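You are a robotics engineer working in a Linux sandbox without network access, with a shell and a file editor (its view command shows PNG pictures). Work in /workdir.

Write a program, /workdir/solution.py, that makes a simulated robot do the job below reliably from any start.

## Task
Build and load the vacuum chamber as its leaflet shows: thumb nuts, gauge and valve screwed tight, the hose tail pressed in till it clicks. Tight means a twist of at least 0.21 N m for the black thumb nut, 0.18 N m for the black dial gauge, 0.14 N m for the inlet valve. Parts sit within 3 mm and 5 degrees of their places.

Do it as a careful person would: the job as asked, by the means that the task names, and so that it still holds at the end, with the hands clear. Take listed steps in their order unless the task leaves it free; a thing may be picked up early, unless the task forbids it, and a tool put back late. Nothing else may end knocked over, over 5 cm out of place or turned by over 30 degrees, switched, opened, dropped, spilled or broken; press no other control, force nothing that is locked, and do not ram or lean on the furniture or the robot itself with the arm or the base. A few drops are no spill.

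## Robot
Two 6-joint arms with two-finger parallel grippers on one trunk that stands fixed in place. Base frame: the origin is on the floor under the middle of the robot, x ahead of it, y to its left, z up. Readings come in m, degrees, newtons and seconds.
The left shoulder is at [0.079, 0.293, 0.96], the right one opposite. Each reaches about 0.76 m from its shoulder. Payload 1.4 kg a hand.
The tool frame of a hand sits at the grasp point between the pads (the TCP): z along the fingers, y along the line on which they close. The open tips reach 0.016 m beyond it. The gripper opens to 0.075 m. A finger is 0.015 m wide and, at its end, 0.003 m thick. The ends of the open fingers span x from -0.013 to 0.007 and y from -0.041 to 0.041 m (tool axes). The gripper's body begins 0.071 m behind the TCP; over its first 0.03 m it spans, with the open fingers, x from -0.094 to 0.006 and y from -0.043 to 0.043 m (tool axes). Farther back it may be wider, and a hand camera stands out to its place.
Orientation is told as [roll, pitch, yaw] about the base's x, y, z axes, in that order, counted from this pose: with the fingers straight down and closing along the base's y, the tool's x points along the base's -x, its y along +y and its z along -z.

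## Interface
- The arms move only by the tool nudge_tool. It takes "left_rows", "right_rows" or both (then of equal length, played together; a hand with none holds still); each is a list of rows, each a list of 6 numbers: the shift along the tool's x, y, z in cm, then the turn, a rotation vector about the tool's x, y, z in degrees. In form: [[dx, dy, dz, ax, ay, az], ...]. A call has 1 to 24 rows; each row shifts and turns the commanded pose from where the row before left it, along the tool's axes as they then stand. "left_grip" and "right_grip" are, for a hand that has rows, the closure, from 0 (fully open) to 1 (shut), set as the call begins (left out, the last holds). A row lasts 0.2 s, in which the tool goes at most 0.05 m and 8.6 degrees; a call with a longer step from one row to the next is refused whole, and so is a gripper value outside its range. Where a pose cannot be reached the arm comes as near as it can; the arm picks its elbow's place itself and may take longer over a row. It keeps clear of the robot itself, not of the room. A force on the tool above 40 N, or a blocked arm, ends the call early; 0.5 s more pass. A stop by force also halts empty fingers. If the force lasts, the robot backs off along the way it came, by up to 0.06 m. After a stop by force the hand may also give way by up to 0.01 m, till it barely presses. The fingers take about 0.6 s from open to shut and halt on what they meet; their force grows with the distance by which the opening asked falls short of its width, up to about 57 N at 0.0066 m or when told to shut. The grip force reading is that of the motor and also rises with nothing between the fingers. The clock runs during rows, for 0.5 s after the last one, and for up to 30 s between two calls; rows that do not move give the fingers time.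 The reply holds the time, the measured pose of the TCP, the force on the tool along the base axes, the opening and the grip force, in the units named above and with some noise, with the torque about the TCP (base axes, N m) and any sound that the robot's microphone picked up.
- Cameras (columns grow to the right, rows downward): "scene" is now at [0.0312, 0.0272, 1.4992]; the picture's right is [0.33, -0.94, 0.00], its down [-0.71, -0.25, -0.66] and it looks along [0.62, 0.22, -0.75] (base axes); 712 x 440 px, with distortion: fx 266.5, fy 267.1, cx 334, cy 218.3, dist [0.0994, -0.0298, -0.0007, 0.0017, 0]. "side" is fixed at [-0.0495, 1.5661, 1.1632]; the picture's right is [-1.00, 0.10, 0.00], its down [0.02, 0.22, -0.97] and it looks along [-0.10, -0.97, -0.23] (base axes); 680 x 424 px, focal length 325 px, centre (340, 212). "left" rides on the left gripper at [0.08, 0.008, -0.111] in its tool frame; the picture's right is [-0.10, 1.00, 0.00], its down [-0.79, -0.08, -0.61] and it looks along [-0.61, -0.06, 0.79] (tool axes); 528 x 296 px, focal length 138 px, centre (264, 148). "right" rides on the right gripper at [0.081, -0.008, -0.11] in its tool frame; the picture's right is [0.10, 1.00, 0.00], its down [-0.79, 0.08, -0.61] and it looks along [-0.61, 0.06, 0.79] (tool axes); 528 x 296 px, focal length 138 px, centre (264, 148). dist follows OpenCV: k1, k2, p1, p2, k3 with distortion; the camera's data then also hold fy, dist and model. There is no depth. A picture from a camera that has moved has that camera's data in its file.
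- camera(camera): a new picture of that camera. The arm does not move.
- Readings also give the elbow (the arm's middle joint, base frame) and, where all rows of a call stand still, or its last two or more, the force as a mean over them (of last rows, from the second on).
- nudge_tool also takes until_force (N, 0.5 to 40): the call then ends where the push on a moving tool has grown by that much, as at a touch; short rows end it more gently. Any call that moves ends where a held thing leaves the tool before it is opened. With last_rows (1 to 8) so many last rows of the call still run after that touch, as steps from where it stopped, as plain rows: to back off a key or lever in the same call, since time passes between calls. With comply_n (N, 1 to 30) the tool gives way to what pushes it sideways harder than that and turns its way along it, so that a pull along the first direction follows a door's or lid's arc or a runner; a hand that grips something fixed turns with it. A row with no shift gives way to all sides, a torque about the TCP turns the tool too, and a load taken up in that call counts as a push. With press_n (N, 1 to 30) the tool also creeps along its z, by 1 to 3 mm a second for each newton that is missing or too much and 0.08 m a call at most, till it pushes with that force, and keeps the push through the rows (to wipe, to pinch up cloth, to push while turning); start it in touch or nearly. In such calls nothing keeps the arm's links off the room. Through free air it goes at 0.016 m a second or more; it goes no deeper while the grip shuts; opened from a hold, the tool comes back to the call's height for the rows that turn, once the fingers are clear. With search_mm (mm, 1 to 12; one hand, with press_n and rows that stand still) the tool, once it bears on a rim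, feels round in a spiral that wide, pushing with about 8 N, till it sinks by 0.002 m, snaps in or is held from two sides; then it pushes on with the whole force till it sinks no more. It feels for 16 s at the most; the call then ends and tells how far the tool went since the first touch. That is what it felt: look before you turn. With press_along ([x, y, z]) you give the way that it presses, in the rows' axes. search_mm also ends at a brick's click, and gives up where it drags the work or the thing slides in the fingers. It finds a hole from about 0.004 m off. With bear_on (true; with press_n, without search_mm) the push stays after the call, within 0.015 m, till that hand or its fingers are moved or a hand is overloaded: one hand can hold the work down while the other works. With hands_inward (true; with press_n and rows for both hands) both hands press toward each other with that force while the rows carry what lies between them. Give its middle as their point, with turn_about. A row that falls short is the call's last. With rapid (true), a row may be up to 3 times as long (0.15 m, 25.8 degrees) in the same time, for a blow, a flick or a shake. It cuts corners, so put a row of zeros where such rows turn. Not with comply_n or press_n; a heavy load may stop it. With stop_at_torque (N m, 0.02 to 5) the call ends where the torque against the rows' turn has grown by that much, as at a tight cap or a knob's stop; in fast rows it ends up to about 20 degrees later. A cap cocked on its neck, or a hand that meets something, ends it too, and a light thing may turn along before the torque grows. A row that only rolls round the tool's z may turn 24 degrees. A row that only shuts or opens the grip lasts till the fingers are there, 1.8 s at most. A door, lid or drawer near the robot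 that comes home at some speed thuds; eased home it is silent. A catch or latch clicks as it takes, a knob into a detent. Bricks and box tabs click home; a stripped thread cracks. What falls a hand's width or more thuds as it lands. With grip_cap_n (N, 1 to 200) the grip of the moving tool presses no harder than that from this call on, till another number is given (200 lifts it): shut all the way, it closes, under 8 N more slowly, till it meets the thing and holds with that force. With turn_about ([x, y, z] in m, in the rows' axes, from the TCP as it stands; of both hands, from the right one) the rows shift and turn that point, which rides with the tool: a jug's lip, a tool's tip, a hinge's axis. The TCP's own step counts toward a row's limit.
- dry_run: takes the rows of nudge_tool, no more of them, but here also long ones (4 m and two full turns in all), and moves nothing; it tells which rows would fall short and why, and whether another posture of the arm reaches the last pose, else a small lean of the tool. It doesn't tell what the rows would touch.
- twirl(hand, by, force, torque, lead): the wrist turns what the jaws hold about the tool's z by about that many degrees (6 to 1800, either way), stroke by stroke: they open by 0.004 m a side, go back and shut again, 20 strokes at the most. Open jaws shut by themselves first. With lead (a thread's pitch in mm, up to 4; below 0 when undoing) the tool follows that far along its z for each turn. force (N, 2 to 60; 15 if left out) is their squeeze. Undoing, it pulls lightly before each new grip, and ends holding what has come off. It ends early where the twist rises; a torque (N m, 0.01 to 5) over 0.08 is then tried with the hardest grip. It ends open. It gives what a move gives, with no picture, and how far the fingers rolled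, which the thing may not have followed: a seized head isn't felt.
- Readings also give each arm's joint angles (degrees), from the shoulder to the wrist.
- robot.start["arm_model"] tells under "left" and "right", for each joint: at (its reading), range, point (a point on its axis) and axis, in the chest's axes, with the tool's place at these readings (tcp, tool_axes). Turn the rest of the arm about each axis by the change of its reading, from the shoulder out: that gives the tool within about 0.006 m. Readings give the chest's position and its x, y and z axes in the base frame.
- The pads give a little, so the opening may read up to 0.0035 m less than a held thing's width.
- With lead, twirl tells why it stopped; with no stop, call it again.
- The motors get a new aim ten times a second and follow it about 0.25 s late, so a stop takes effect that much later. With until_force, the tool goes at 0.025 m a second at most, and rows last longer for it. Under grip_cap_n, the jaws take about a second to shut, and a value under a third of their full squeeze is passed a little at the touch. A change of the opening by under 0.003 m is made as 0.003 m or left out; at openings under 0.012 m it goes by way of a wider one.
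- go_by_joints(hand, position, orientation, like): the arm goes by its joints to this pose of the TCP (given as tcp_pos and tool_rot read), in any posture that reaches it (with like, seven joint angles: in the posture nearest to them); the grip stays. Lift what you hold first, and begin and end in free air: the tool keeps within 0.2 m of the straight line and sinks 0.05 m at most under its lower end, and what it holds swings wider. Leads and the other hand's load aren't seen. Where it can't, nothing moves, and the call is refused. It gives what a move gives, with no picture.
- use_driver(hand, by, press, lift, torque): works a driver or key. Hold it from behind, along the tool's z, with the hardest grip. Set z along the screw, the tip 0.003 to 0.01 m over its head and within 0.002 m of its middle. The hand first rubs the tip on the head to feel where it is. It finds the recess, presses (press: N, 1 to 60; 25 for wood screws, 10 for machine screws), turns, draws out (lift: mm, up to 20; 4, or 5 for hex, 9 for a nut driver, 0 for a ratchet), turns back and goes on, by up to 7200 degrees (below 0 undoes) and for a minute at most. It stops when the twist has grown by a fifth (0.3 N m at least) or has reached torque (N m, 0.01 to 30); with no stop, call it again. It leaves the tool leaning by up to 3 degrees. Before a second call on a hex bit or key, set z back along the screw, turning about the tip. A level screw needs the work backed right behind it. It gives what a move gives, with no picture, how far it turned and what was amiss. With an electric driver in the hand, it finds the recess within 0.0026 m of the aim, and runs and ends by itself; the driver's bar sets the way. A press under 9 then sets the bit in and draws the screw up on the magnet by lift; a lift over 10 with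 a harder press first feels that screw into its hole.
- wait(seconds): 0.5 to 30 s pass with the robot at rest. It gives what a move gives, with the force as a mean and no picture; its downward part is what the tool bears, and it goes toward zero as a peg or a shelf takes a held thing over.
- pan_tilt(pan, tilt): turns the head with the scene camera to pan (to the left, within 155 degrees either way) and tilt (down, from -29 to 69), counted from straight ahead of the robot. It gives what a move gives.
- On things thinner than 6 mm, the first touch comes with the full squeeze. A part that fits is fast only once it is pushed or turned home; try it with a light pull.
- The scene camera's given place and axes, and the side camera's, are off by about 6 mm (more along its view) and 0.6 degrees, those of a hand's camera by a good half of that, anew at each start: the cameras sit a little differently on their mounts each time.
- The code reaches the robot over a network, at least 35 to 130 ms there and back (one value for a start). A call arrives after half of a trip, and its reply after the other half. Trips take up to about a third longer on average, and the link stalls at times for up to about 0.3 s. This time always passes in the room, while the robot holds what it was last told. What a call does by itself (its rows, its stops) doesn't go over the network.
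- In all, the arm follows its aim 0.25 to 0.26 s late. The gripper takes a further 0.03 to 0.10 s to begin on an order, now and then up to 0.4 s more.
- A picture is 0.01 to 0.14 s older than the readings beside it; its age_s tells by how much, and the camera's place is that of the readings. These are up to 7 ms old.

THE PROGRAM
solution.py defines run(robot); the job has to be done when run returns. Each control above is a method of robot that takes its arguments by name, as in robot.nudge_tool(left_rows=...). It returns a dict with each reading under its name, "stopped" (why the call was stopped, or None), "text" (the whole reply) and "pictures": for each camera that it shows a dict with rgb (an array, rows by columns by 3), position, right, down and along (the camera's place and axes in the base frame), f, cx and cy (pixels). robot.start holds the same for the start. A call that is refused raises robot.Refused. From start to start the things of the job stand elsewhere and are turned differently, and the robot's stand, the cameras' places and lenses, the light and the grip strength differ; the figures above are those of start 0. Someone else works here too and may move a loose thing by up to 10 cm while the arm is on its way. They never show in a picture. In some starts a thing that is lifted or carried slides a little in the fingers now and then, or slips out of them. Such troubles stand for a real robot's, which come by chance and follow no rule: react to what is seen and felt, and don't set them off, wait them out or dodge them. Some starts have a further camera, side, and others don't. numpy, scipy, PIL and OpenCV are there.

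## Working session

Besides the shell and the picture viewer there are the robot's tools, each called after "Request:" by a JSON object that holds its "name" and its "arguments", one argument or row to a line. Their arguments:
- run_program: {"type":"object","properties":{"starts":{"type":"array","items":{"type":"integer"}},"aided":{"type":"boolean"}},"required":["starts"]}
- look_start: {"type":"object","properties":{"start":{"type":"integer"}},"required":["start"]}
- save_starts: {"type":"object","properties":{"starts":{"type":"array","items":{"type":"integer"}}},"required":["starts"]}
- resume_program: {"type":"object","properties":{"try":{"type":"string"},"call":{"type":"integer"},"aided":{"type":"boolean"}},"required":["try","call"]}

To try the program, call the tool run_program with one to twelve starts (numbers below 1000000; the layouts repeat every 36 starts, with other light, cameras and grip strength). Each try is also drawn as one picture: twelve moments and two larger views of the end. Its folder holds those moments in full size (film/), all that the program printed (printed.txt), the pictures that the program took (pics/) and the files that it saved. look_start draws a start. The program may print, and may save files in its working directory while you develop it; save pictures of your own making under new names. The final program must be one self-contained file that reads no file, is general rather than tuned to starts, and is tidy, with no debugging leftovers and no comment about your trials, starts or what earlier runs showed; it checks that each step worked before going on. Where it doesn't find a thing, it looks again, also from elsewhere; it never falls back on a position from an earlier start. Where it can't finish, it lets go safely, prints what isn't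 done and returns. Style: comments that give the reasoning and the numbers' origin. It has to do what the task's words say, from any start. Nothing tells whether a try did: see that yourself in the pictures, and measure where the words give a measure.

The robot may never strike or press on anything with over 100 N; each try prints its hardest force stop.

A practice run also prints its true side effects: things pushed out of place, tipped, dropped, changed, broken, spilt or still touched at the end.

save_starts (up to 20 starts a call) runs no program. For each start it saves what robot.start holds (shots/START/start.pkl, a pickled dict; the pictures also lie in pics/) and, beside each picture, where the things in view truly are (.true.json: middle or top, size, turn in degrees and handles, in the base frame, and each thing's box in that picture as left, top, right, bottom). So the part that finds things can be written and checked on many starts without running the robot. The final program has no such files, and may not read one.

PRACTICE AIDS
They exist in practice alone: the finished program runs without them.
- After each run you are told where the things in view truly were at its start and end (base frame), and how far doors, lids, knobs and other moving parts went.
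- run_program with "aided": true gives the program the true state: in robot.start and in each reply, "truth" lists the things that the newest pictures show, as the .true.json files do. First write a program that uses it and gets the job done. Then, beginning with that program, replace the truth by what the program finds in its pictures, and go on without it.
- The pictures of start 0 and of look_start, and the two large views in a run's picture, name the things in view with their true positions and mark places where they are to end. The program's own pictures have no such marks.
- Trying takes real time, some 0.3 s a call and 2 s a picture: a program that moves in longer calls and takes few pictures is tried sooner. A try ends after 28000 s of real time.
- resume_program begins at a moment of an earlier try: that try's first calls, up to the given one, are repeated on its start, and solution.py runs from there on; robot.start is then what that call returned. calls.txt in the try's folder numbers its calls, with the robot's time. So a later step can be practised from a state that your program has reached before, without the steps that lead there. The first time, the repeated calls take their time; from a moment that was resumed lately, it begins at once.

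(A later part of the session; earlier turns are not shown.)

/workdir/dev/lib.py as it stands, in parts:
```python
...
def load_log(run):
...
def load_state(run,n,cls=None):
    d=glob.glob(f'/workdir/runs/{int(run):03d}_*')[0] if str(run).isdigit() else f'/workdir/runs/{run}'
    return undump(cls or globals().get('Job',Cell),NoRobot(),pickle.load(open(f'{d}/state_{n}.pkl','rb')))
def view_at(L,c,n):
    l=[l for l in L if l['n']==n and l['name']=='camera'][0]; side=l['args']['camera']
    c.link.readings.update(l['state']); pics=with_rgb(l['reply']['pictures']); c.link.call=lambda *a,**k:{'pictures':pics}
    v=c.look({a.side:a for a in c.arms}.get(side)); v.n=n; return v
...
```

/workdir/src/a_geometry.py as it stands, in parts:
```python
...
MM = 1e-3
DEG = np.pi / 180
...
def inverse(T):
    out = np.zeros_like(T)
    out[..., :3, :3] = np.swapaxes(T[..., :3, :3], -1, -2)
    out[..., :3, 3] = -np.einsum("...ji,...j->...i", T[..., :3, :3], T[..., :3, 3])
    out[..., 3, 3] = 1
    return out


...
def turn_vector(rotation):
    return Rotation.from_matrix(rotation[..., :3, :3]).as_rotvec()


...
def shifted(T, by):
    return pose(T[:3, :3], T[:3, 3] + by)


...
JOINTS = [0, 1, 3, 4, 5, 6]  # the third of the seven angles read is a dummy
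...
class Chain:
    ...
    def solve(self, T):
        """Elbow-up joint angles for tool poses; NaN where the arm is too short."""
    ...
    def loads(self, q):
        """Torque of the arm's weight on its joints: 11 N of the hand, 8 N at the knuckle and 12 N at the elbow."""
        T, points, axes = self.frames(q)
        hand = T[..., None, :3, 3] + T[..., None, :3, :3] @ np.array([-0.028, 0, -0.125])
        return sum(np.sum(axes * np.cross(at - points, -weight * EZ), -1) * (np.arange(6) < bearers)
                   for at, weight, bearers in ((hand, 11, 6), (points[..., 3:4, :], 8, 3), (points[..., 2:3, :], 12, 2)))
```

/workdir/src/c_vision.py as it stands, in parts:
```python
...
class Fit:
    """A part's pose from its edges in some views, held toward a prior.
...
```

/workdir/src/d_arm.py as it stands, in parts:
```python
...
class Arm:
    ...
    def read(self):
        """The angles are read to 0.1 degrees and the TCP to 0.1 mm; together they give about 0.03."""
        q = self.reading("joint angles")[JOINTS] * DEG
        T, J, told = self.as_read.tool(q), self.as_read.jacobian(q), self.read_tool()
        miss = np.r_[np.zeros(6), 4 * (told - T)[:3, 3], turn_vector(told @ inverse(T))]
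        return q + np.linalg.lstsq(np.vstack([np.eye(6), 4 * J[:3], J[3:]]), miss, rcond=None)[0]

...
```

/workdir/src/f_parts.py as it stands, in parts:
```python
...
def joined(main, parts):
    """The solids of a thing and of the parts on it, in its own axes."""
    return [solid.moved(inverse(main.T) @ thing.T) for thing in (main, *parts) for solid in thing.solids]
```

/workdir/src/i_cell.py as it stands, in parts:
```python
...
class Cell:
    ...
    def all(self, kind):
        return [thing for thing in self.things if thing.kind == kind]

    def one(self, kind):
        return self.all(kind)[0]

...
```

View /tmp/m.png

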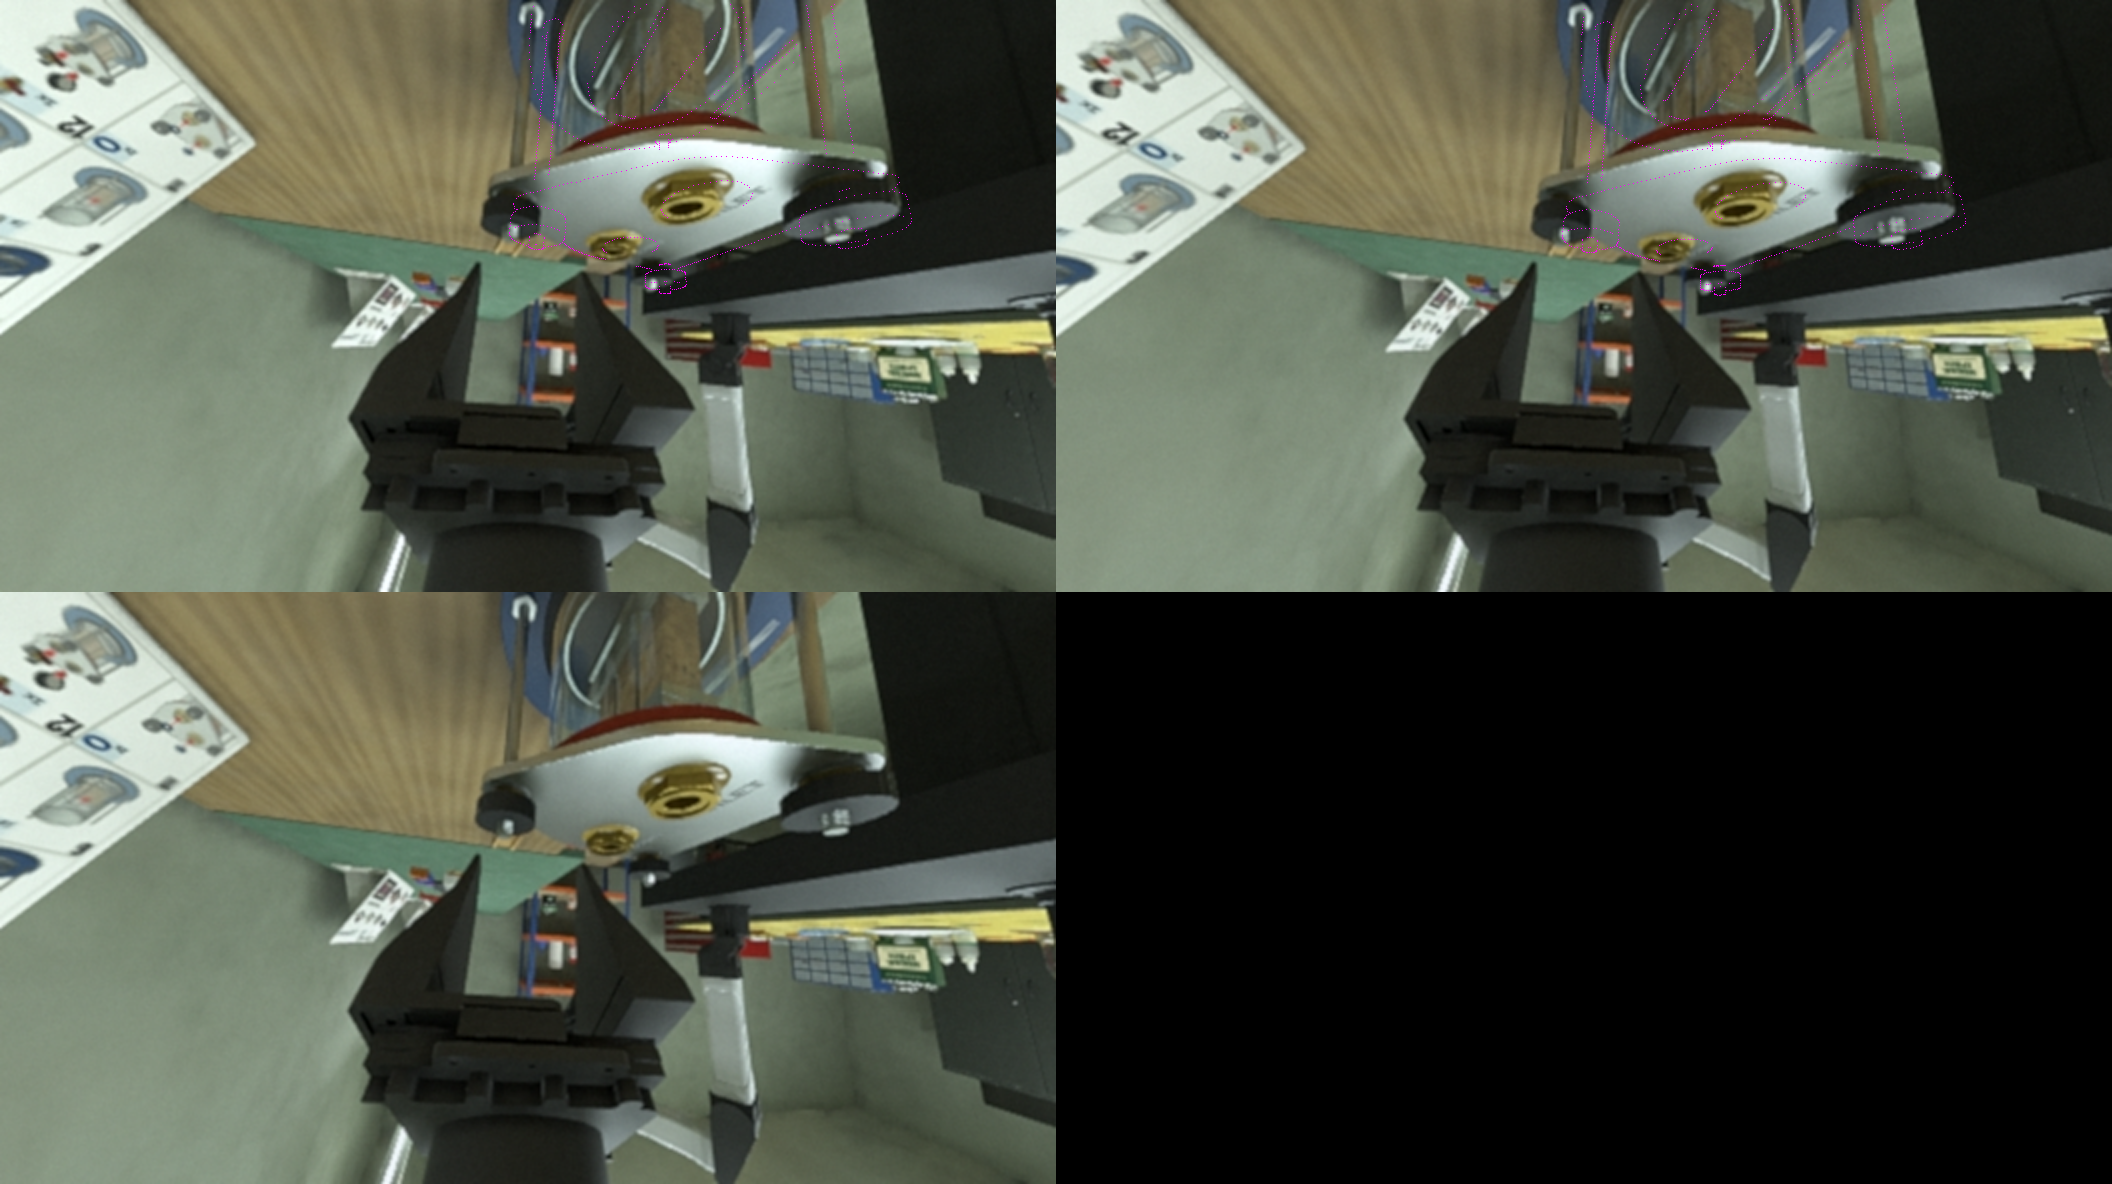

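```bash
cd /workdir && sed -n 1,300p src/d_arm.py
```

```text
# ---------------------------------------------------------------------------
# One arm: its true pose, and moves that allow for its soft, sticky joints.
# A joint is a spring with dry friction: it trails its aim by a fixed angle while
# it slides and stands still inside that band. So the rows are worked out in joint
# space, with the aim led by that angle, and end with the aim in the band's middle.
# ---------------------------------------------------------------------------

# These figures are fitted to aims and readings of moves through free air.
TRAIL = np.array([0.59, 0.66, 0.48, 1.04, 1.02, 0.77]) * DEG  # aim minus reading, sliding without load
TRAIL_GROWTH = np.array([0, 0.124, 0.109, 0.24, 0, 0]) * DEG  # per N m of load
SAG = np.array([0, 0.031, 0.042, 0.1, 0, 0]) * DEG  # per N m of the arm's own weight
DRAG = np.array([0.2, 0.2, 0.2, 1.0, 1.0, 1.0])  # viscous lag, in rows
STIFFNESS = np.array([80.0, 80, 80, 10, 10, 10])  # N m / rad
FLEX = np.array([0, 0, 0, 0.35, 0.6, 0.6]) * DEG  # bend past the encoder, per N m
WEIGHTS = {"tube": 2.07, "lid": 2.9, "sinker": 1.35, "gauge": 0.85, "valve": 1.1, "red gasket": 0.35}  # N
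FULL_OPENING = 75 * MM
ROW_SHIFT, ROW_TURN, CALL_ROWS = 0.049, 8.4 * DEG, 24  # just inside the limits of nudge_tool
ROW_UNITS = np.repeat([0.01, DEG], 3)


class Link:
    """The robot's calls, keeping the newest readings and the sounds heard."""

    def __init__(self, robot):
        self.robot, self.readings, self.sounds = robot, dict(robot.start), ""

    def call(self, name, **arguments):
        try:
            reply = getattr(self.robot, name)(**arguments)
        except self.robot.Refused as refusal:
            raise Failed(f"{name} was refused: {refusal}") from None
        self.readings.update(reply)
        self.sounds += str(reply.get("heard") or "")
        return reply

    def heard(self, *words):
        """Whether there was such a sound since this was last asked."""
        sounds, self.sounds = self.sounds, ""
        return any(word in sounds for word in words)


class Arm:
    def __init__(self, link, side):
        self.link, self.side, self.chain, self.as_read = link, side, Chain(side), Chain(side)
        self.offsets, self.flex = np.zeros(6), FLEX.copy()  # true minus read joint angles; see Calibration
        self.aim, self.astray = self.read(), True  # the joint angles aimed at; whether that is only a guess
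        self.mount = inverse(self.chain.tool(self.aim)) @ View(link.readings["pictures"][side]).T
        self.left_over = np.eye(4)  # from the pose that the rows add up to, to that of the aim
        self.trail, self.slides = TRAIL.copy(), np.zeros(6)  # as this arm has it; from how many slides that is known
        self.kick = np.full((6, 2), 0.3 * DEG)  # how far past its band a pulse just frees a joint, each way
        self.closure, self.held, self.grasp = 0.0, None, None
        self.corrections = {}  # by kind of anchor: the last one that its camera needed
        self.in_hand = self.as_taken = np.eye(4)  # the held part in the tool's axes: now, and when gripped

    def reading(self, name):
        return np.array(self.link.readings[f"{self.side}_{name}"])

    def read_tool(self):
        axes = Rotation.from_euler("xyz", self.reading("tool_rot"), degrees=True).as_matrix() @ FINGERS_DOWN
        return pose(axes, self.reading("tcp_pos"))

    def read(self):
        """The angles are read to 0.1 degrees and the TCP to 0.1 mm; together they give about 0.03."""
        q = self.reading("joint angles")[JOINTS] * DEG
        T, J, told = self.as_read.tool(q), self.as_read.jacobian(q), self.read_tool()
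        miss = np.r_[np.zeros(6), 4 * (told - T)[:3, 3], turn_vector(told @ inverse(T))]
        return q + np.linalg.lstsq(np.vstack([np.eye(6), 4 * J[:3], J[3:]]), miss, rcond=None)[0]

    def error(self, q):
        return self.offsets + self.flex * self.chain.loads(q)

    @property
    def q(self):
        read = self.read()
        return read + self.error(read)

    @property
    def tool(self):
        return self.chain.tool(self.q)

    @property
    def opening(self):
        return float(self.reading("opening"))

    @property
    def frame(self):
        return self.in_hand if self.held else np.eye(4)

    @property
    def part(self):
        return self.tool @ self.frame

    @property
    def holds(self):
        return self.held is not None and self.opening > max(1 * MM, self.grasp.width - 5 * MM)

    @property
    def at_ease(self):
        return np.abs(self.aim - self.neutral(self.read())).max() < 0.8 * DEG

    def room(self, q):
        """The least angle between true joint angles and the ends of their ranges; -1 if unreachable."""
        read = q - self.offsets
        room = np.minimum(read - LOWEST, HIGHEST - read)
        room[..., 2] -= 20 * DEG  # the elbow is straight at 14 degrees, and of no use near there
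        return np.nan_to_num(room.min(-1), nan=-1.0)

    def send(self, aims, **options):
        """Play joint aims as rows, split where a step is too long."""
        aims = np.clip(np.vstack([self.aim, aims]), LOWEST + 0.2 * DEG, HIGHEST - 0.2 * DEG)
        aims[0], aims[:, 2] = self.aim, np.maximum(aims[:, 2], 17 * DEG)
        while True:
            poses = self.chain.tool(aims)
            steps = inverse(poses[:-1]) @ poses[1:]
            counts = np.maximum(norm(steps[:, :3, 3]) / ROW_SHIFT, norm(turn_vector(steps)) / ROW_TURN)
            counts = np.ceil(counts / (3 if options.get("rapid") else 1))
            if counts.max() <= 1:
                break
            aims = np.vstack([aims[0]] + [np.linspace(a, b, max(int(n), 1) + 1)[1:]
                                          for a, b, n in zip(aims, aims[1:], counts)])
        rows = [self.row(step) for step in steps]
        for first in range(0, len(rows), CALL_ROWS):
            reply = self.link.call("nudge_tool", **{f"{self.side}_rows": rows[first:first + CALL_ROWS],
                                                    f"{self.side}_grip": self.closure}, **options)
            if reply["stopped"] or "out of reach" in reply["text"]:
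                self.aim, self.astray = self.read(), True
                raise Failed(f"the {self.side} arm was stopped: {reply['stopped'] or 'out of reach'}")
        self.aim = aims[-1]

    def row(self, step):
        """The robot takes a row to two decimals; what that leaves over goes into the next one that moves."""
        if np.allclose(step, np.eye(4)):
            return [0.0] * 6
        step = self.left_over @ step
        row = np.round(np.r_[step[:3, 3], turn_vector(step)] / ROW_UNITS, 2)
        self.left_over = inverse(nudged(row * ROW_UNITS)) @ step
        return row.tolist()

    def realign(self):
        """After a stop the robot aims at where the arm then stood, which is not read. An absolute move sets it anew."""
        if self.astray:
            self.astray, aim, told = False, self.read(), self.read_tool()
            with contextlib.suppress(Failed):
                self.link.call("go_by_joints", hand=self.side, position=self.reading("tcp_pos").tolist(),
                               orientation=self.reading("tool_rot").tolist(), like=self.reading("joint angles").tolist())
                self.aim, self.left_over = aim, inverse(told) @ self.as_read.tool(aim)

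    def band(self, read):
        """Middle and half width of the band of aims in which each joint stands still at these readings."""
        own, load = self.chain.loads(read), np.zeros(6)
        if self.held:
            middle = apply(self.in_hand, self.held.corners.mean(0))
            load = -self.chain.jacobian(read, middle)[2] * WEIGHTS.get(self.held.kind, 0)
        return read - SAG * own - load / STIFFNESS, self.trail + TRAIL_GROWTH * np.abs(own + load)

    def neutral(self, read):
        return self.band(read)[0]

    def follow(self, path, push=None, at=(0, 0, 0), hold=2, wait=False, learn=True, **options):
        """Run along true joint angles, one a row.

        `push` is a wrench (tool on work, at a point of the tool) to build up on the way and keep,
        or several, spread evenly over the rows. With `wait`, the fingers get to their opening first.
        """
        start = self.read()
        path = np.vstack([start, path - self.error(np.asarray(path))])
        still = np.abs(path - start).max(0) < 0.1 * DEG
        path[:, still] = start[still]
        steps = np.diff(path, axis=0)
        speed = np.vstack([0 * start, (steps[:-1] + steps[1:]) / 2, 0 * start])
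        way = np.zeros_like(path)
        for k in range(len(steps)):
            moving = np.clip(steps[k] / (0.03 * DEG), -1, 1)
            way[k + 1] = np.where(np.abs(moving) < 1, np.clip(way[k] + moving, -1, 1), moving)
        way[0] = way[1]
        middles, widths = np.swapaxes([self.band(q) for q in path], 0, 1)
        aims = middles + widths * way + DRAG * speed
        aims = np.vstack([aims] + [aims[-1]] * hold)
        if push is not None:
            knots = np.array(push if np.ndim(push) == 2 else (np.zeros(6), push))
            rows = np.linspace(0, len(knots) - 1, len(aims))
            wrenches = np.column_stack([np.interp(rows, range(len(knots)), part) for part in knots.T])
            reads = [*path, *[path[-1]] * hold]
            aims = aims + [w @ self.chain.jacobian(q, at) / STIFFNESS for q, w in zip(reads, wrenches)]
        else:
            aims = np.vstack([aims, middles[-1]])
        if wait:  # a first row that stands still lasts that long; the robot takes it only from an arm at ease
            aims = np.vstack([[self.aim] if self.at_ease else [self.neutral(start)] * 3, aims])
        self.send(aims, **options)
        if push is not None or self.astray or not learn:
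            return
        end = self.read()
        slid = (np.sum(steps[-4:] * way[-1], 0) > 0.2 * DEG) & (np.abs(end - start) > 0.15 * DEG)
        slid &= np.abs(way[-1]) == 1
        # The mean of how far each joint fell short; more than half a degree is a touch, not friction.
        self.slides += slid
        self.trail += slid * way[-1] * np.clip(path[-1] - end, -0.5 * DEG, 0.5 * DEG) / (self.slides + 1.3)

    def timed(self, path, pace):
        """Rows along a joint path with a soft start and stop; `pace` is metres per row."""
        poses = self.chain.tool(path)
        steps = inverse(poses[:-1]) @ poses[1:]
        length = np.r_[0, np.cumsum(np.maximum(norm(steps[:, :3, 3]), 0.3 * norm(turn_vector(steps))) + 1e-9)]
        count = int(length[-1] / pace) + 2
        speed = np.minimum(np.minimum(np.arange(count) + 1, count - np.arange(count)), 3.0)
        at = np.cumsum(speed) / speed.sum() * length[-1]
        return np.column_stack([np.interp(at, length, joint) for joint in path.T])

    def line(self, goal, start=None, count=12):
        """Joint angles along the straight way of the tool to a pose."""
        start = self.tool if start is None else start
        share = np.linspace(0, 1, count)[:, None]
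        poses = np.tile(np.eye(4), (count, 1, 1))
        poses[:, :3, 3] = start[:3, 3] + share * (goal[:3, 3] - start[:3, 3])
        poses[:, :3, :3] = start[:3, :3] @ Rotation.from_rotvec(share * turn_vector(inverse(start) @ goal)).as_matrix()
        return self.chain.solve(poses)

    def move(self, goal, pace=0.008, **options):
        path = self.line(goal)
        if np.isnan(path).any() or self.room(path[-1]) < -0.5 * DEG:
            raise Failed(f"out of the {self.side} arm's reach")
        self.follow(self.timed(path, pace), **options)

    def rise(self, by):
        """Straight up, as far as the arm reaches. Far out the shoulder sticks hardest, so the height is checked."""
        goal = shifted(self.tool, by * EZ)
        for extra in (0, 2 * MM, 6 * MM):
            path = self.line(shifted(goal, extra * EZ))
            path = path[np.cumprod(self.room(path) > min(0, self.room(path[0]) - DEG)) > 0]
            if len(path) > 1 and goal[2, 3] - self.tool[2, 3] > min(5 * MM, by / 3):
                self.follow(self.timed(path, max(0.008, by / 12)))

    def rest(self, rows=1):
        """Put the aim in the middle of the bands where the arm stands: it then presses on nothing."""
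        self.send([self.neutral(self.read())] * rows)

    def bear(self, read, point, force):
        """Aim past the posture `read`, so that a point of the tool presses with this force."""
        aim = self.neutral(read) + force @ self.chain.jacobian(read, point)[:3] / STIFFNESS
        self.send(np.vstack([np.linspace(self.aim, aim, 5)[1:], aim, aim]))

    def set_opening(self, opening):
        """The fingers go there as the next move begins."""
        self.closure = float(np.clip(1 - opening / FULL_OPENING, 0, 1))

    def grip(self, opening, **options):
        self.set_opening(opening)
        self.send([self.aim] * 2, **options)

    # ----- fine moves of the held part's origin or, with an empty hand, of the TCP

    def swung(self, q, height):
        """Joint angles with it brought to a height by the shoulder alone."""
        q, point = q.copy(), self.frame[:3, 3]
        for _ in range(3):
            q[1] += (height - apply(self.chain.tool(q), point)[2]) / self.chain.jacobian(q, point)[2, 1]
        return q

    def dip(self, height):
        """Send it toward a height by the shoulder alone: the other joints stay stuck, so the way is known.
        It presses with about 0.4 N for each millimetre it is kept from."""
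        self.follow(self.timed(np.linspace(self.q, self.swung(self.q, height), 5), 0.005), learn=False)

    def swing_to(self, height):
        """The same through free air, till it is there. A short way takes a little more, to free the joint."""
        way = np.sign(height - self.part[2, 3])
        for extra in np.array([0, 0.7, 2, 4.5]) * MM:
            left = (height - self.part[2, 3]) * way
            if left < max((1.1 if way < 0 else 2) * MM, 0.6 * extra):
                return
            self.dip(height + way * extra)
            note("      sank", left * way * 1000, (self.part[2, 3] - height) * 1000, self.trail[1] / DEG)  #dev

    def landing(self, goal):
        """Where a dip to the height of `goal` would bring it."""
        return self.chain.tool(self.swung(self.q, goal[2, 3])) @ self.frame

    def landing_miss(self, goal):
        """Shift (x, y) and yaw from there to the goal."""
        landed = self.landing(goal)
        return np.r_[goal[:2, 3] - landed[:2, 3], turn_vector(goal @ inverse(landed))[2]]

    def jog(self, miss, lever, least):
        """One small step by `miss`; yaw counts as much as it moves a point at `lever`.

        The big joints jump by millimetres when they break free. The wrist's joints, given
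        one-row pulses, step by about 0.45 of what the pulse has over their breakaway.
        """
        before, size = self.read(), 3 if lever else 2
        J = self.chain.jacobian(self.q, self.frame[:3, 3])[[0, 1, 5]] * [[1], [1], [lever]]
        joints = max(([3, 4, 5][:size], [3, 0, 5][:size], [2, 4, 5][:size]),
                     key=lambda some: abs(np.linalg.det(J[:size, some])) * (4 if some[:2] == [3, 4] else 1))
        want, pulse, (middle, width) = np.zeros(6), np.zeros(6), self.band(before)
        want[joints] = np.linalg.solve(J[:size, joints], (miss * [1, 1, lever])[:size])
        joints = [j for j in joints if norm(J[:, j] * want[j]) > least]
        for j in joints:
            pulse[j] = np.sign(want[j]) * (width[j] + self.kick[j, int(want[j] > 0)] + 2.0 * min(abs(want[j]), DEG))
        self.send([middle + pulse, middle + np.clip(want, -0.5 * DEG, 0.5 * DEG)])
```

```bash
cd /workdir && sed -n 300,382p src/d_arm.py; grep -n "def best_shift" -A32 src/c_vision.py; grep -n "class Fit" -A45 src/c_vision.py; grep -n '"cradle"' src/f_parts.py src/g_finding.py | cut -c1-260; sed -n 1,17p runs/050_start163/notes.txt | cut -c1-200; sed -n 1,17p runs/050_start157/notes.txt | cut -c1-200
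```

```text
        self.send([middle + pulse, middle + np.clip(want, -0.5 * DEG, 0.5 * DEG)])
        moved = self.read() - before
        for j in joints:
            short = min(abs(want[j]), DEG) - moved[j] * np.sign(want[j])
            stuck = abs(moved[j]) < 0.06 * DEG
            self.kick[j, int(want[j] > 0)] += np.clip(0.8 * short + 0.1 * DEG * stuck, -0.4 * DEG, 0.4 * DEG)
        self.kick = np.clip(self.kick, -0.7 * width[:, None], 1.5 * width[:, None])

    def trim(self, goal, within, lever=0.0, tries=6):
        """Bring the landing miss under `within`, and keep clear of the goal's height meanwhile."""
        for _ in range(tries):
            if norm(self.landing_miss(goal) * [1, 1, lever]) < within:
                return
            if (self.part - goal)[2, 3] < 2.5 * MM:  # the wrist lowers the tool as it steps inward
                self.swing_to(goal[2, 3] + 5 * MM)
            before = self.landing_miss(goal)  #dev
            self.jog(self.landing_miss(goal), lever, within / 2)
            note("      jogged", before * [1000, 1000, lever * 1000], self.landing_miss(goal) * [1000, 1000, lever * 1000])  #dev

    def hover(self, goal, height, aside=1.0):
        """The tool's pose from which sinking by `height` brings it to `goal`.

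        That way is slanted; it is cut short where it would begin more than `aside` off the upright.
        """
        q = self.chain.solve(goal @ inverse(self.frame))
        if self.room(q) < -0.5 * DEG:
            raise Failed(f"out of the {self.side} arm's reach")
        way = self.chain.jacobian(q, self.frame[:3, 3])[:3, 1]
        height = min(height, aside * abs(way[2]) / (norm(way[:2]) + 1e-6))
        return self.chain.tool(self.swung(q, goal[2, 3] + height))

    def look(self):
        view = View(self.link.call("camera", camera=self.side)["pictures"][self.side])
        view.arm, view.read, view.opening = self, self.read(), self.opening
        self.locate(view)
        for hull in hand_hulls(view.opening):
            view.cover(apply(inverse(self.mount), hull))
        return view

    def locate(self, view):
        view.tool = self.chain.tool(view.read + self.error(view.read))
        view.T = view.tool @ self.mount


# The finger in the tool's axes (mm), measured with both hands' cameras: at each z the
# x of its back edge and its thickness. Its front face is at x = 6, its pad is flat.
FINGER = np.array([(14.5, -9.8, 1.9), (8, -15.8, 3.1), (0, -21.6, 4.6), (-10, -28.1, 6.2),
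                   (-25, -37.2, 12.4), (-45, -50.9, 20.8), (-71, -94, 24)])
FINGER_FRONT, FINGER_END = 6.0, 15.4
PAD_THICKNESS = 0.9  # the fingers look that much farther out than the opening reads
DARK = (-1, 0, 0)


def finger_outline(opening):
    wires, pad = [], opening / MM / 2 + PAD_THICKNESS
    for side in (1, -1):
        if pad > 10:
            wires.append(Wire([(x, side * pad, z) for z, x, _ in FINGER[:6]], (0, side, 0), DARK))
        wires.append(Wire([(FINGER_FRONT, side * (pad + t), z) for z, _, t in FINGER[:6]], (0, -side, 0), DARK))
        wires.append(Wire([(FINGER_FRONT, side * (pad + y), FINGER_END) for y in (0.3, 1.5)], -EZ, DARK))
    return wires


def hand_hulls(opening):
    """Convex pieces of the hand that stand in its own camera's picture."""
    pad = opening / MM / 2 + PAD_THICKNESS
    hulls = [list(itertools.product((-94, 8), (-46, 46), (-71, -100))),
             list(itertools.product((-80, 20), (-36, 36), (-85, -135)))]
    for side, first in itertools.product((1, -1), range(len(FINGER) - 1)):
        hulls.append([(x, side * (pad + y), z + (z > 10)) for z, back, thick in FINGER[first:first + 2]
                      for x, y in ((back, 0), (FINGER_FRONT, 0), (FINGER_FRONT, thick))])
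    return [np.array(hull, float) * MM for hull in hulls]


def hand_solids(opening, sign):
    """The hand as it hides things from other cameras, in the tool's axes."""
    sideways, pad = pose(turn(-90 * DEG * EX)), opening / MM / 2 + PAD_THICKNESS
    solids = [box((-95, 9), (-45, 45), (-100, -70)), Round(33, (-220, -100), at=(-44, 0)),
              box((68, 106), (8 * sign - 22, 8 * sign + 22), (-138, -100)), box((0, 70), (-10, 18), (-128, -112))]
    for (z0, back0, _), (z1, back1, thick) in ((FINGER[0], FINGER[3]), (FINGER[3], FINGER[5]), (FINGER[5], FINGER[6])):
        corners = [(back0 - 1, -z0 - 1.5), (FINGER_FRONT + 1, -z0 - 1.5), (FINGER_FRONT + 1, -z1), (back1 - 1, -z1)]
        solids += [Prism(corners, y, frame=sideways) for y in ((pad, pad + thick), (-pad - thick, -pad))]
    return solids
168:    def best_shift(self, radius):
169-        """The shift in whole pixels that puts the outline on the most edges."""
170-        steps = np.arange(-radius, radius + 1)
171-        shifts = np.stack(np.meshgrid(steps, steps), -1).reshape(-1, 2)
172-        merit = self.evidence(self.at[:, None] + shifts) * (1 - 0.1 * (norm(shifts) / radius) ** 2)
173-        return shifts[merit.argmax()], merit.max()
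174-
175-    def best_slide(self, T, radius):
176-        """The same for a level shift of the part, which stands at T, by up to `radius`."""
177-        pixel = norm(apply(self.to_camera, self.points.mean(0))) / self.view.f
178-        steps = np.linspace(-radius, radius, 2 * int(min(radius / pixel, 25)) + 3)
179-        shifts = np.stack(np.meshgrid(steps, steps, 0), -1).reshape(-1, 3)
180-        merit = np.hstack([self.evidence(self.pixels(self.points[:, None] + some @ T[:3, :3]))
181-                           for some in np.array_split(shifts, 8)])
182-        merit *= 1 - 0.1 * (norm(shifts) / radius) ** 2
183-        return shifts[merit.argmax()], merit.max()
184-
185-
186-def level_spread(T, spread):
187-    """The covariance, in the axes of T, of shifts (mm) and turns (degrees) along the base's axes."""
188-    to_part = np.kron(np.eye(2), T[:3, :3].T) * spread * np.repeat([MM, DEG], 3)
189-    return to_part @ to_part.T
190-
191-
192-class Fit:
193-    """A part's pose from its edges in some views, held toward a prior.
194-
195-    `spread` is the prior's standard deviation of shift (mm) and turn (degrees) in the
196-    part's axes, or its covariance. `match` is the share of the visible edges that were
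197-    found where the pose puts them, and `seen` the share of the part in the best view.
198-    `odds` weighs the edges found against the way from the prior, to choose between fits.
199-    """
200-
192:class Fit:
193-    """A part's pose from its edges in some views, held toward a prior.
194-
195-    `spread` is the prior's standard deviation of shift (mm) and turn (degrees) in the
196-    part's axes, or its covariance. `match` is the share of the visible edges that were
197-    found where the pose puts them, and `seen` the share of the part in the best view.
198-    `odds` weighs the edges found against the way from the prior, to choose between fits.
199-    """
200-
201-    def __init__(self, views, solids, T, spread, others=(), reaches=(4, 3, 2, 1.5, 1.5), start=None,
202-                 masked=True):
203-        spread = np.array(spread, float)
204-        covariance = spread if spread.ndim == 2 else np.diag((spread * np.repeat([MM, DEG], 3)) ** 2)
205-        prior = np.linalg.inv(covariance)
206-        self.T, self.information = T if start is None else start, prior
207-        for reach in reaches:
208-            outlines = [Outline(view, solids, self.T, others, masked) for view in views]
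209-            outlines = [o for o in outlines if len(o.at) > 5]
210-            if not outlines:
211-                self.match = self.seen = self.odds = 0.0
212-                return
213-            offset, clarity = np.hstack([o.measure(reach) for o in outlines])
214-            J, weights = np.vstack([o.jacobian() for o in outlines]), np.hstack([o.weights for o in outlines])
215-            back = inverse(self.T) @ T
216-            home, step = np.r_[back[:3, 3], turn_vector(back)], np.zeros(6)
217-            for _ in range(6):
218-                miss = offset - J @ step
219-                # Neighbouring samples share their errors, so each counts as 0.7 px, not 0.3.
220-                w = weights * clarity / (1 + (miss / (0.4 * reach)) ** 2) ** 2 / 0.7 ** 2
221-                self.information = J.T @ (J * w[:, None]) + prior
222-                step = np.linalg.solve(self.information, J.T @ (w * offset) + prior @ home)
223-            self.T = self.T @ nudged(step)
224-            self.match = weights @ (clarity * (np.abs(miss) < 0.7)) / weights.sum()
225-            self.odds = weights @ (clarity * np.exp(-(miss / 0.6) ** 2)) - 0.5 * (step - home) @ prior @ (step - home)
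226-            self.seen = max(len(o.at) / o.whole for o in outlines)
src/f_parts.py:80:    "cradle": ([box((-37.5, 37.5), (-15, 15), (0, 20), tone=LIGHT)] + [
src/f_parts.py:101:    "cradle": cradle_walls(),
src/f_parts.py:114:         "cradle": [(28, 0), (28, 90), (90, 0), (105, 0), (90, 90), (180, 0)],
src/g_finding.py:54:    "cradle": (0, [("white grey", around(10, 20)), ("white grey", grid((-32, -16, 16, 32), (-11, 0, 11), 20)),
  36   candidate base [608.25  46.8  740.54] 0.95 0.83
  36   candidate tray [ 424.22 -272.59  739.77] 0.64 0.74
  36   candidate lid [ 650.7  -247.92  750.51] 0.75 0.93
  36   candidate red gasket [675.26 398.6  741.45] 0.99 0.94
  36   candidate black gasket [492.12 387.17 752.58] 0.81 0.94
  36   candidate cradle [545.54 272.24 741.12] 0.76 0.87
  36   candidate sinker [481.58 132.91 739.93] 0.89 0.82
  36   candidate tube [668.54 233.74 739.97] 0.86 0.74
  36   candidate tube [668.7  233.4  739.82] 0.61 0.69
  36   candidate tube [718.67 249.27 749.71] 0.59 0.11
  36   candidate nut [402.1  246.97 740.41] 0.84 0.94
  36   candidate nut [ 589.47 -101.03  738.73] 0.84 0.93
  36   candidate nut [410.15 153.39 740.14] 0.83 0.97
  36 SITE [ 0.46 -0.02  0.74]
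  36 ASIDE sinker left 1.41 1.63 30.00 [481.6 132.1 739.9] yaw 91.5 tilt 0.0 [485.5 190.  740. ] yaw 0.0 tilt 0.0
  38   arrive left [ 0.06 -0.08 -0.28  0.14  0.02  0.11] False
  39   sight sinker [ 0.62  0.49 -0.18] -0.10 0.87 0.93
  36   candidate base [541.76 104.05 739.42] 0.99 0.77
  36   candidate tray [ 422.96 -146.27  738.67] 0.56 0.75
  36   candidate tray [ 426.58 -202.46  738.84] 0.38 0.35
  36   candidate lid [ 650.6  -155.97  749.54] 0.65 0.90
  36   candidate red gasket [778.07 441.61 740.13] 0.95 0.94
  36   candidate black gasket [517.76 466.65 750.77] 0.93 0.94
  36   candidate cradle [720.55   9.54 739.58] 0.33 0.69
  36   candidate cradle [384.66 432.81 733.25] 0.19 0.28
  36   candidate sinker [387.54 433.55 737.68] 0.29 0.80
  36   candidate tube [624.64 286.02 738.42] 0.86 0.61
  36   candidate tube [634.46 291.71 734.33] 0.66 0.27
  36   candidate tube [624.44 285.9  738.49] 0.63 0.61
  36   candidate tube [ 562.22 -147.22  737.76] 0.50 0.10
  36   candidate tube [708.73 335.35 740.08] 0.45 0.12
  36   candidate nut [399.44 121.85 738.5 ] 0.83 0.99
  36   candidate nut [725.37 229.49 737.4 ] 0.76 0.88
  36   candidate nut [512.34 341.72 738.49] 0.68 0.91
```

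```bash
cd /workdir && export OMP_NUM_THREADS=1
cat > /tmp/b.py <<'E'
exec(open('/workdir/dev/lib.py').read())
import re,time
c=load_state('050_start163',939); L=load_log('050_start163'); b=c.one('base'); arm=c.arms[1]
print('offsets',[a.offsets/DEG for a in c.arms],[a.flex/DEG for a in c.arms])
S={l['n']:l['state'] for l in L}; last=None
for line in open('/workdir/runs/050_start163/notes.txt'):
    m=re.match(r'\s*(\d+)\s+anchor right (.*)',line)
    if m and int(m[1])>395:
        q=np.array(S[int(m[1])]['right_joint angles'])[JOINTS]
        if last is None or abs(q-last).max()>9: print(m[1],q,np.round(arm.chain.loads(q*DEG)[3:],2),m[2]); last=q
solids=joined(b,[c.one('lid')]+c.all('nut'))
for n in (939,1066):
    v=view_at(L,c,n); t=time.time()
    f=max((Fit([v],solids,shifted(b.T,np.array(d)*MM),(10,10,10,3,3,3),(),(6,5,4,3,2,1.5,1.5)) for d in itertools.product((10,18,26),(-8,0,8),(0,))),key=lambda f:f.match)
    true=b.T@inverse(f.T)@v.tool; print(n,f.match,(true-v.tool)[:3,3]*1000,turn_vector(true@inverse(v.tool))/DEG,'dq',(arm.chain.solve(true)-arm.chain.solve(v.tool))/DEG,time.time()-t,[l['reply']['pictures']['right'].get('age_s') for l in L if l['n']==n])
    print('   read',v.read/DEG,S[n]['right_joint angles'],S[n]['right_tcp_pos'],S[n]['right_contact_force'],S[n-1]['right_joint angles'])
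for n in range(1067,1070): print(n,S[n]['right_joint angles'],S[n]['right_tcp_pos'],S[n]['right_tool_rot'])
E
timeout 60 python /tmp/b.py | cut -c1-210; sed -n 1,200p src/e_calibration.py | grep -n "flex\|FLEX" | head
```

```text
offsets [array([-0.31,  0.04, -0.05,  0.37,  0.25, -0.04]), array([-0.11,  0.39,  0.28,  4.78, -1.28,  0.43])] [array([0.  , 0.05, 0.  , 0.35, 0.6 , 0.6 ]), array([0.  , 0.07, 0.  , 0.35, 0.6 , 0.6 ])]
403 [ 17.9  16.3 109.9  34.9  19.8 -53.5] [ 0.27  0.36 -0.05] [-1.63  1.45 -0.67] [ 0.31 -0.12  0.24] 0.79 0.34
454 [41.2 31.6 74.2 38.4 96.5  9.6] [ 0.61 -0.02  0.  ] [ 1.35 -2.17 -0.09] [ 0.05  0.12 -0.21] 0.80 0.15
476 [ 22.9  25.  114.9  17.1  95.1  13.4] [ 0.35 -0.   -0.  ] [-1.27  0.49  0.52] [-0.33  0.39 -0.01] 0.70 0.75
486 [ 34.   22.6  86.7  48.5  86.  -15.2] [ 0.33 -0.02  0.01] [-0.33  0.69 -0.35] [ 0.33  0.29 -0.1 ] 0.78 0.68
489 [ 31.6   7.3 113.5  18.6  80.  -15. ] [0.7  0.02 0.01] [-0.5   1.08  0.2 ] [0.18 0.13 0.21] 0.65 0.69
505 [ 34.2  22.1  86.6  48.6  85.9 -15.2] [ 0.34 -0.02  0.01] [-1.28  1.42 -0.67] [ 0.3   0.28 -0.1 ] 0.77 0.66
507 [ 14.1  21.7 120.1  15.   92.6   5. ] [ 0.35 -0.01  0.  ] [-1.32 -0.12  0.92] [-0.23  0.44 -0.08] 0.69 0.74
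519 [45.9 40.3 58.4 56.8 92.4  5.4] [ 0.37 -0.01  0.  ] [-0.63 -1.29 -0.44] [ 0.12 -0.02 -0.45] 0.78 0.69
522 [46.4 21.1 96.7 19.6 94.3  5.3] [ 0.73 -0.02  0.  ] [-0.87 -1.69  0.6 ] [-0.08  0.21 -0.63] 0.69 0.53
536 [46.  40.4 57.5 58.3 92.4  5. ] [ 0.35 -0.01  0.  ] [-1.37  0.53 -0.34] [ 0.32 -0.05 -0.15] 0.80 0.70
538 [  5.4  15.9 129.8   5.2  93.7   5.8] [ 0.48 -0.01  0.  ] [-1.3   0.15  1.29] [-0.21  0.19  0.15] 0.67 0.73
548 [32.6 52.6 37.7 59.9 91.8  2.1] [ 0.48 -0.01  0.  ] [10.42 -3.67  0.99] [ 0.25  0.4  -1.04] 0.77 0.61
602 [31.5 32.4 81.5 18.6 91.1  1.7] [ 0.82 -0.01  0.  ] [ 3.55  1.81 -2.62] [-0.09  1.18 -0.32] 0.51 0.46
645 [31.4 54.7 32.5 62.4 91.3  0.8] [ 0.5  -0.01  0.  ] [12.9  -2.72  0.85] [ 0.26  0.28 -0.76] 0.76 0.59
659 [35.1 16.  94.5 40.  92.8  4.6] [ 0.48 -0.01  0.  ] [ 0.29 -0.53 -0.25] [ 0.55 -0.08 -0.4 ] 0.72 0.68
662 [ 35.5   0.6 123.7   7.2  94.    4.6] [ 0.84 -0.02 -0.  ] [ 0.83 -0.06  0.38] [ 0.23  0.06 -0.32] 0.72 0.62
676 [34.7 15.9 95.  39.2 92.5  4.4] [ 0.49 -0.01  0.  ] [ 0.37 -0.48 -0.12] [ 0.59 -0.1  -0.54] 0.71 0.66
680 [  32.7   33.4   69.6   76.9   73.5 -108.4] [ 0.06 -0.04  0.02] [-3.2  -1.34 -0.46] [ 0.16  0.43 -0.46] 0.73 0.68
793 [32.5 35.3 69.4 33.5 92.3  2. ] [ 0.72 -0.01  0.  ] [-1.36  0.12 -0.31] [ 0.27  0.43 -0.37] 0.88 0.43
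796 [ 32.7  22.3 104.7  -7.5  92.6   1.9] [ 1.02 -0.01  0.  ] [ 0.88 -1.04  0.6 ] [-0.07 -0.45 -0.44] 0.70 0.36
808 [32.4 34.2 72.4 30.2 92.   1.7] [ 0.75 -0.01  0.  ] [-1.04  0.19 -0.44] [ 0.24  0.41 -0.26] 0.89 0.36
811 [ 23.7  59.2  29.   71.8  50.6 -68.9] [0.38 0.15 0.02] [ 1.55  1.92 -0.33] [ 0.31 -0.07  0.14] 0.16 0.51
908 [  32.8   33.    71.9   74.7   73.4 -108.6] [ 0.07 -0.04  0.02] [-3.53 -0.23 -0.58] [0.14 0.53 0.02] 0.75 0.64
931 [ 23.4  57.8  33.   68.7  50.5 -68.8] [0.39 0.15 0.02] [-4.08 -1.91 -2.46] [ 0.12  0.89 -0.21] 0.21 0.52
939 0.6657582227469304 [-15.09   4.39   0.39] [ 0.09 -0.05  0.36] dq [ 1.11 -6.08 11.3  -5.95  0.14  0.99] 1.5189073085784912 [0.016]
   read [ 23.39  56.98  34.38  67.98  50.54 -69.22] [23.4, 57.0, 0.0, 34.4, 68.0, 50.5, -69.2] [0.5389, -0.0123, 0.9387] [-3.7, -1.2, -2.1] [23.4, 57.0, 0.0, 34.4, 68.0, 50.5, -69.2]
1066 0.6549859193805844 [-16.1    5.24  -0.49] [0.07 0.12 0.5 ] dq [ 1.23 -6.14 11.65 -6.06  0.07  0.97] 1.509303331375122 [0.04]
   read [ 23.52  57.6   33.51  68.72  50.71 -69.08] [23.5, 57.6, 0.0, 33.5, 68.7, 50.7, -69.1] [0.5377, -0.0118, 0.9365] [-3.8, -1.6, -1.7] [23.5, 57.6, 0.0, 33.5, 68.7, 50.7, -69.1]
1067 [22.7, 65.5, 0.0, 24.7, 70.9, 50.4, -70.0] [0.5533, -0.0137, 0.9076] [-7.7, -42.6, 102.5]
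1068 [22.7, 65.6, 0.0, 24.6, 70.9, 50.4, -70.0] [0.5531, -0.0135, 0.9073] [-7.7, -42.6, 102.6]
1069 [26.6, 39.1, 0.0, 75.9, 25.5, 66.3, -29.9] [0.5347, -0.0102, 0.9105] [-4.0, -45.0, 66.8]
107:            arm.flex[1] = -tilt[1] / 9  # the root bows under the arm's moment, and is upright at about 9 N m
```

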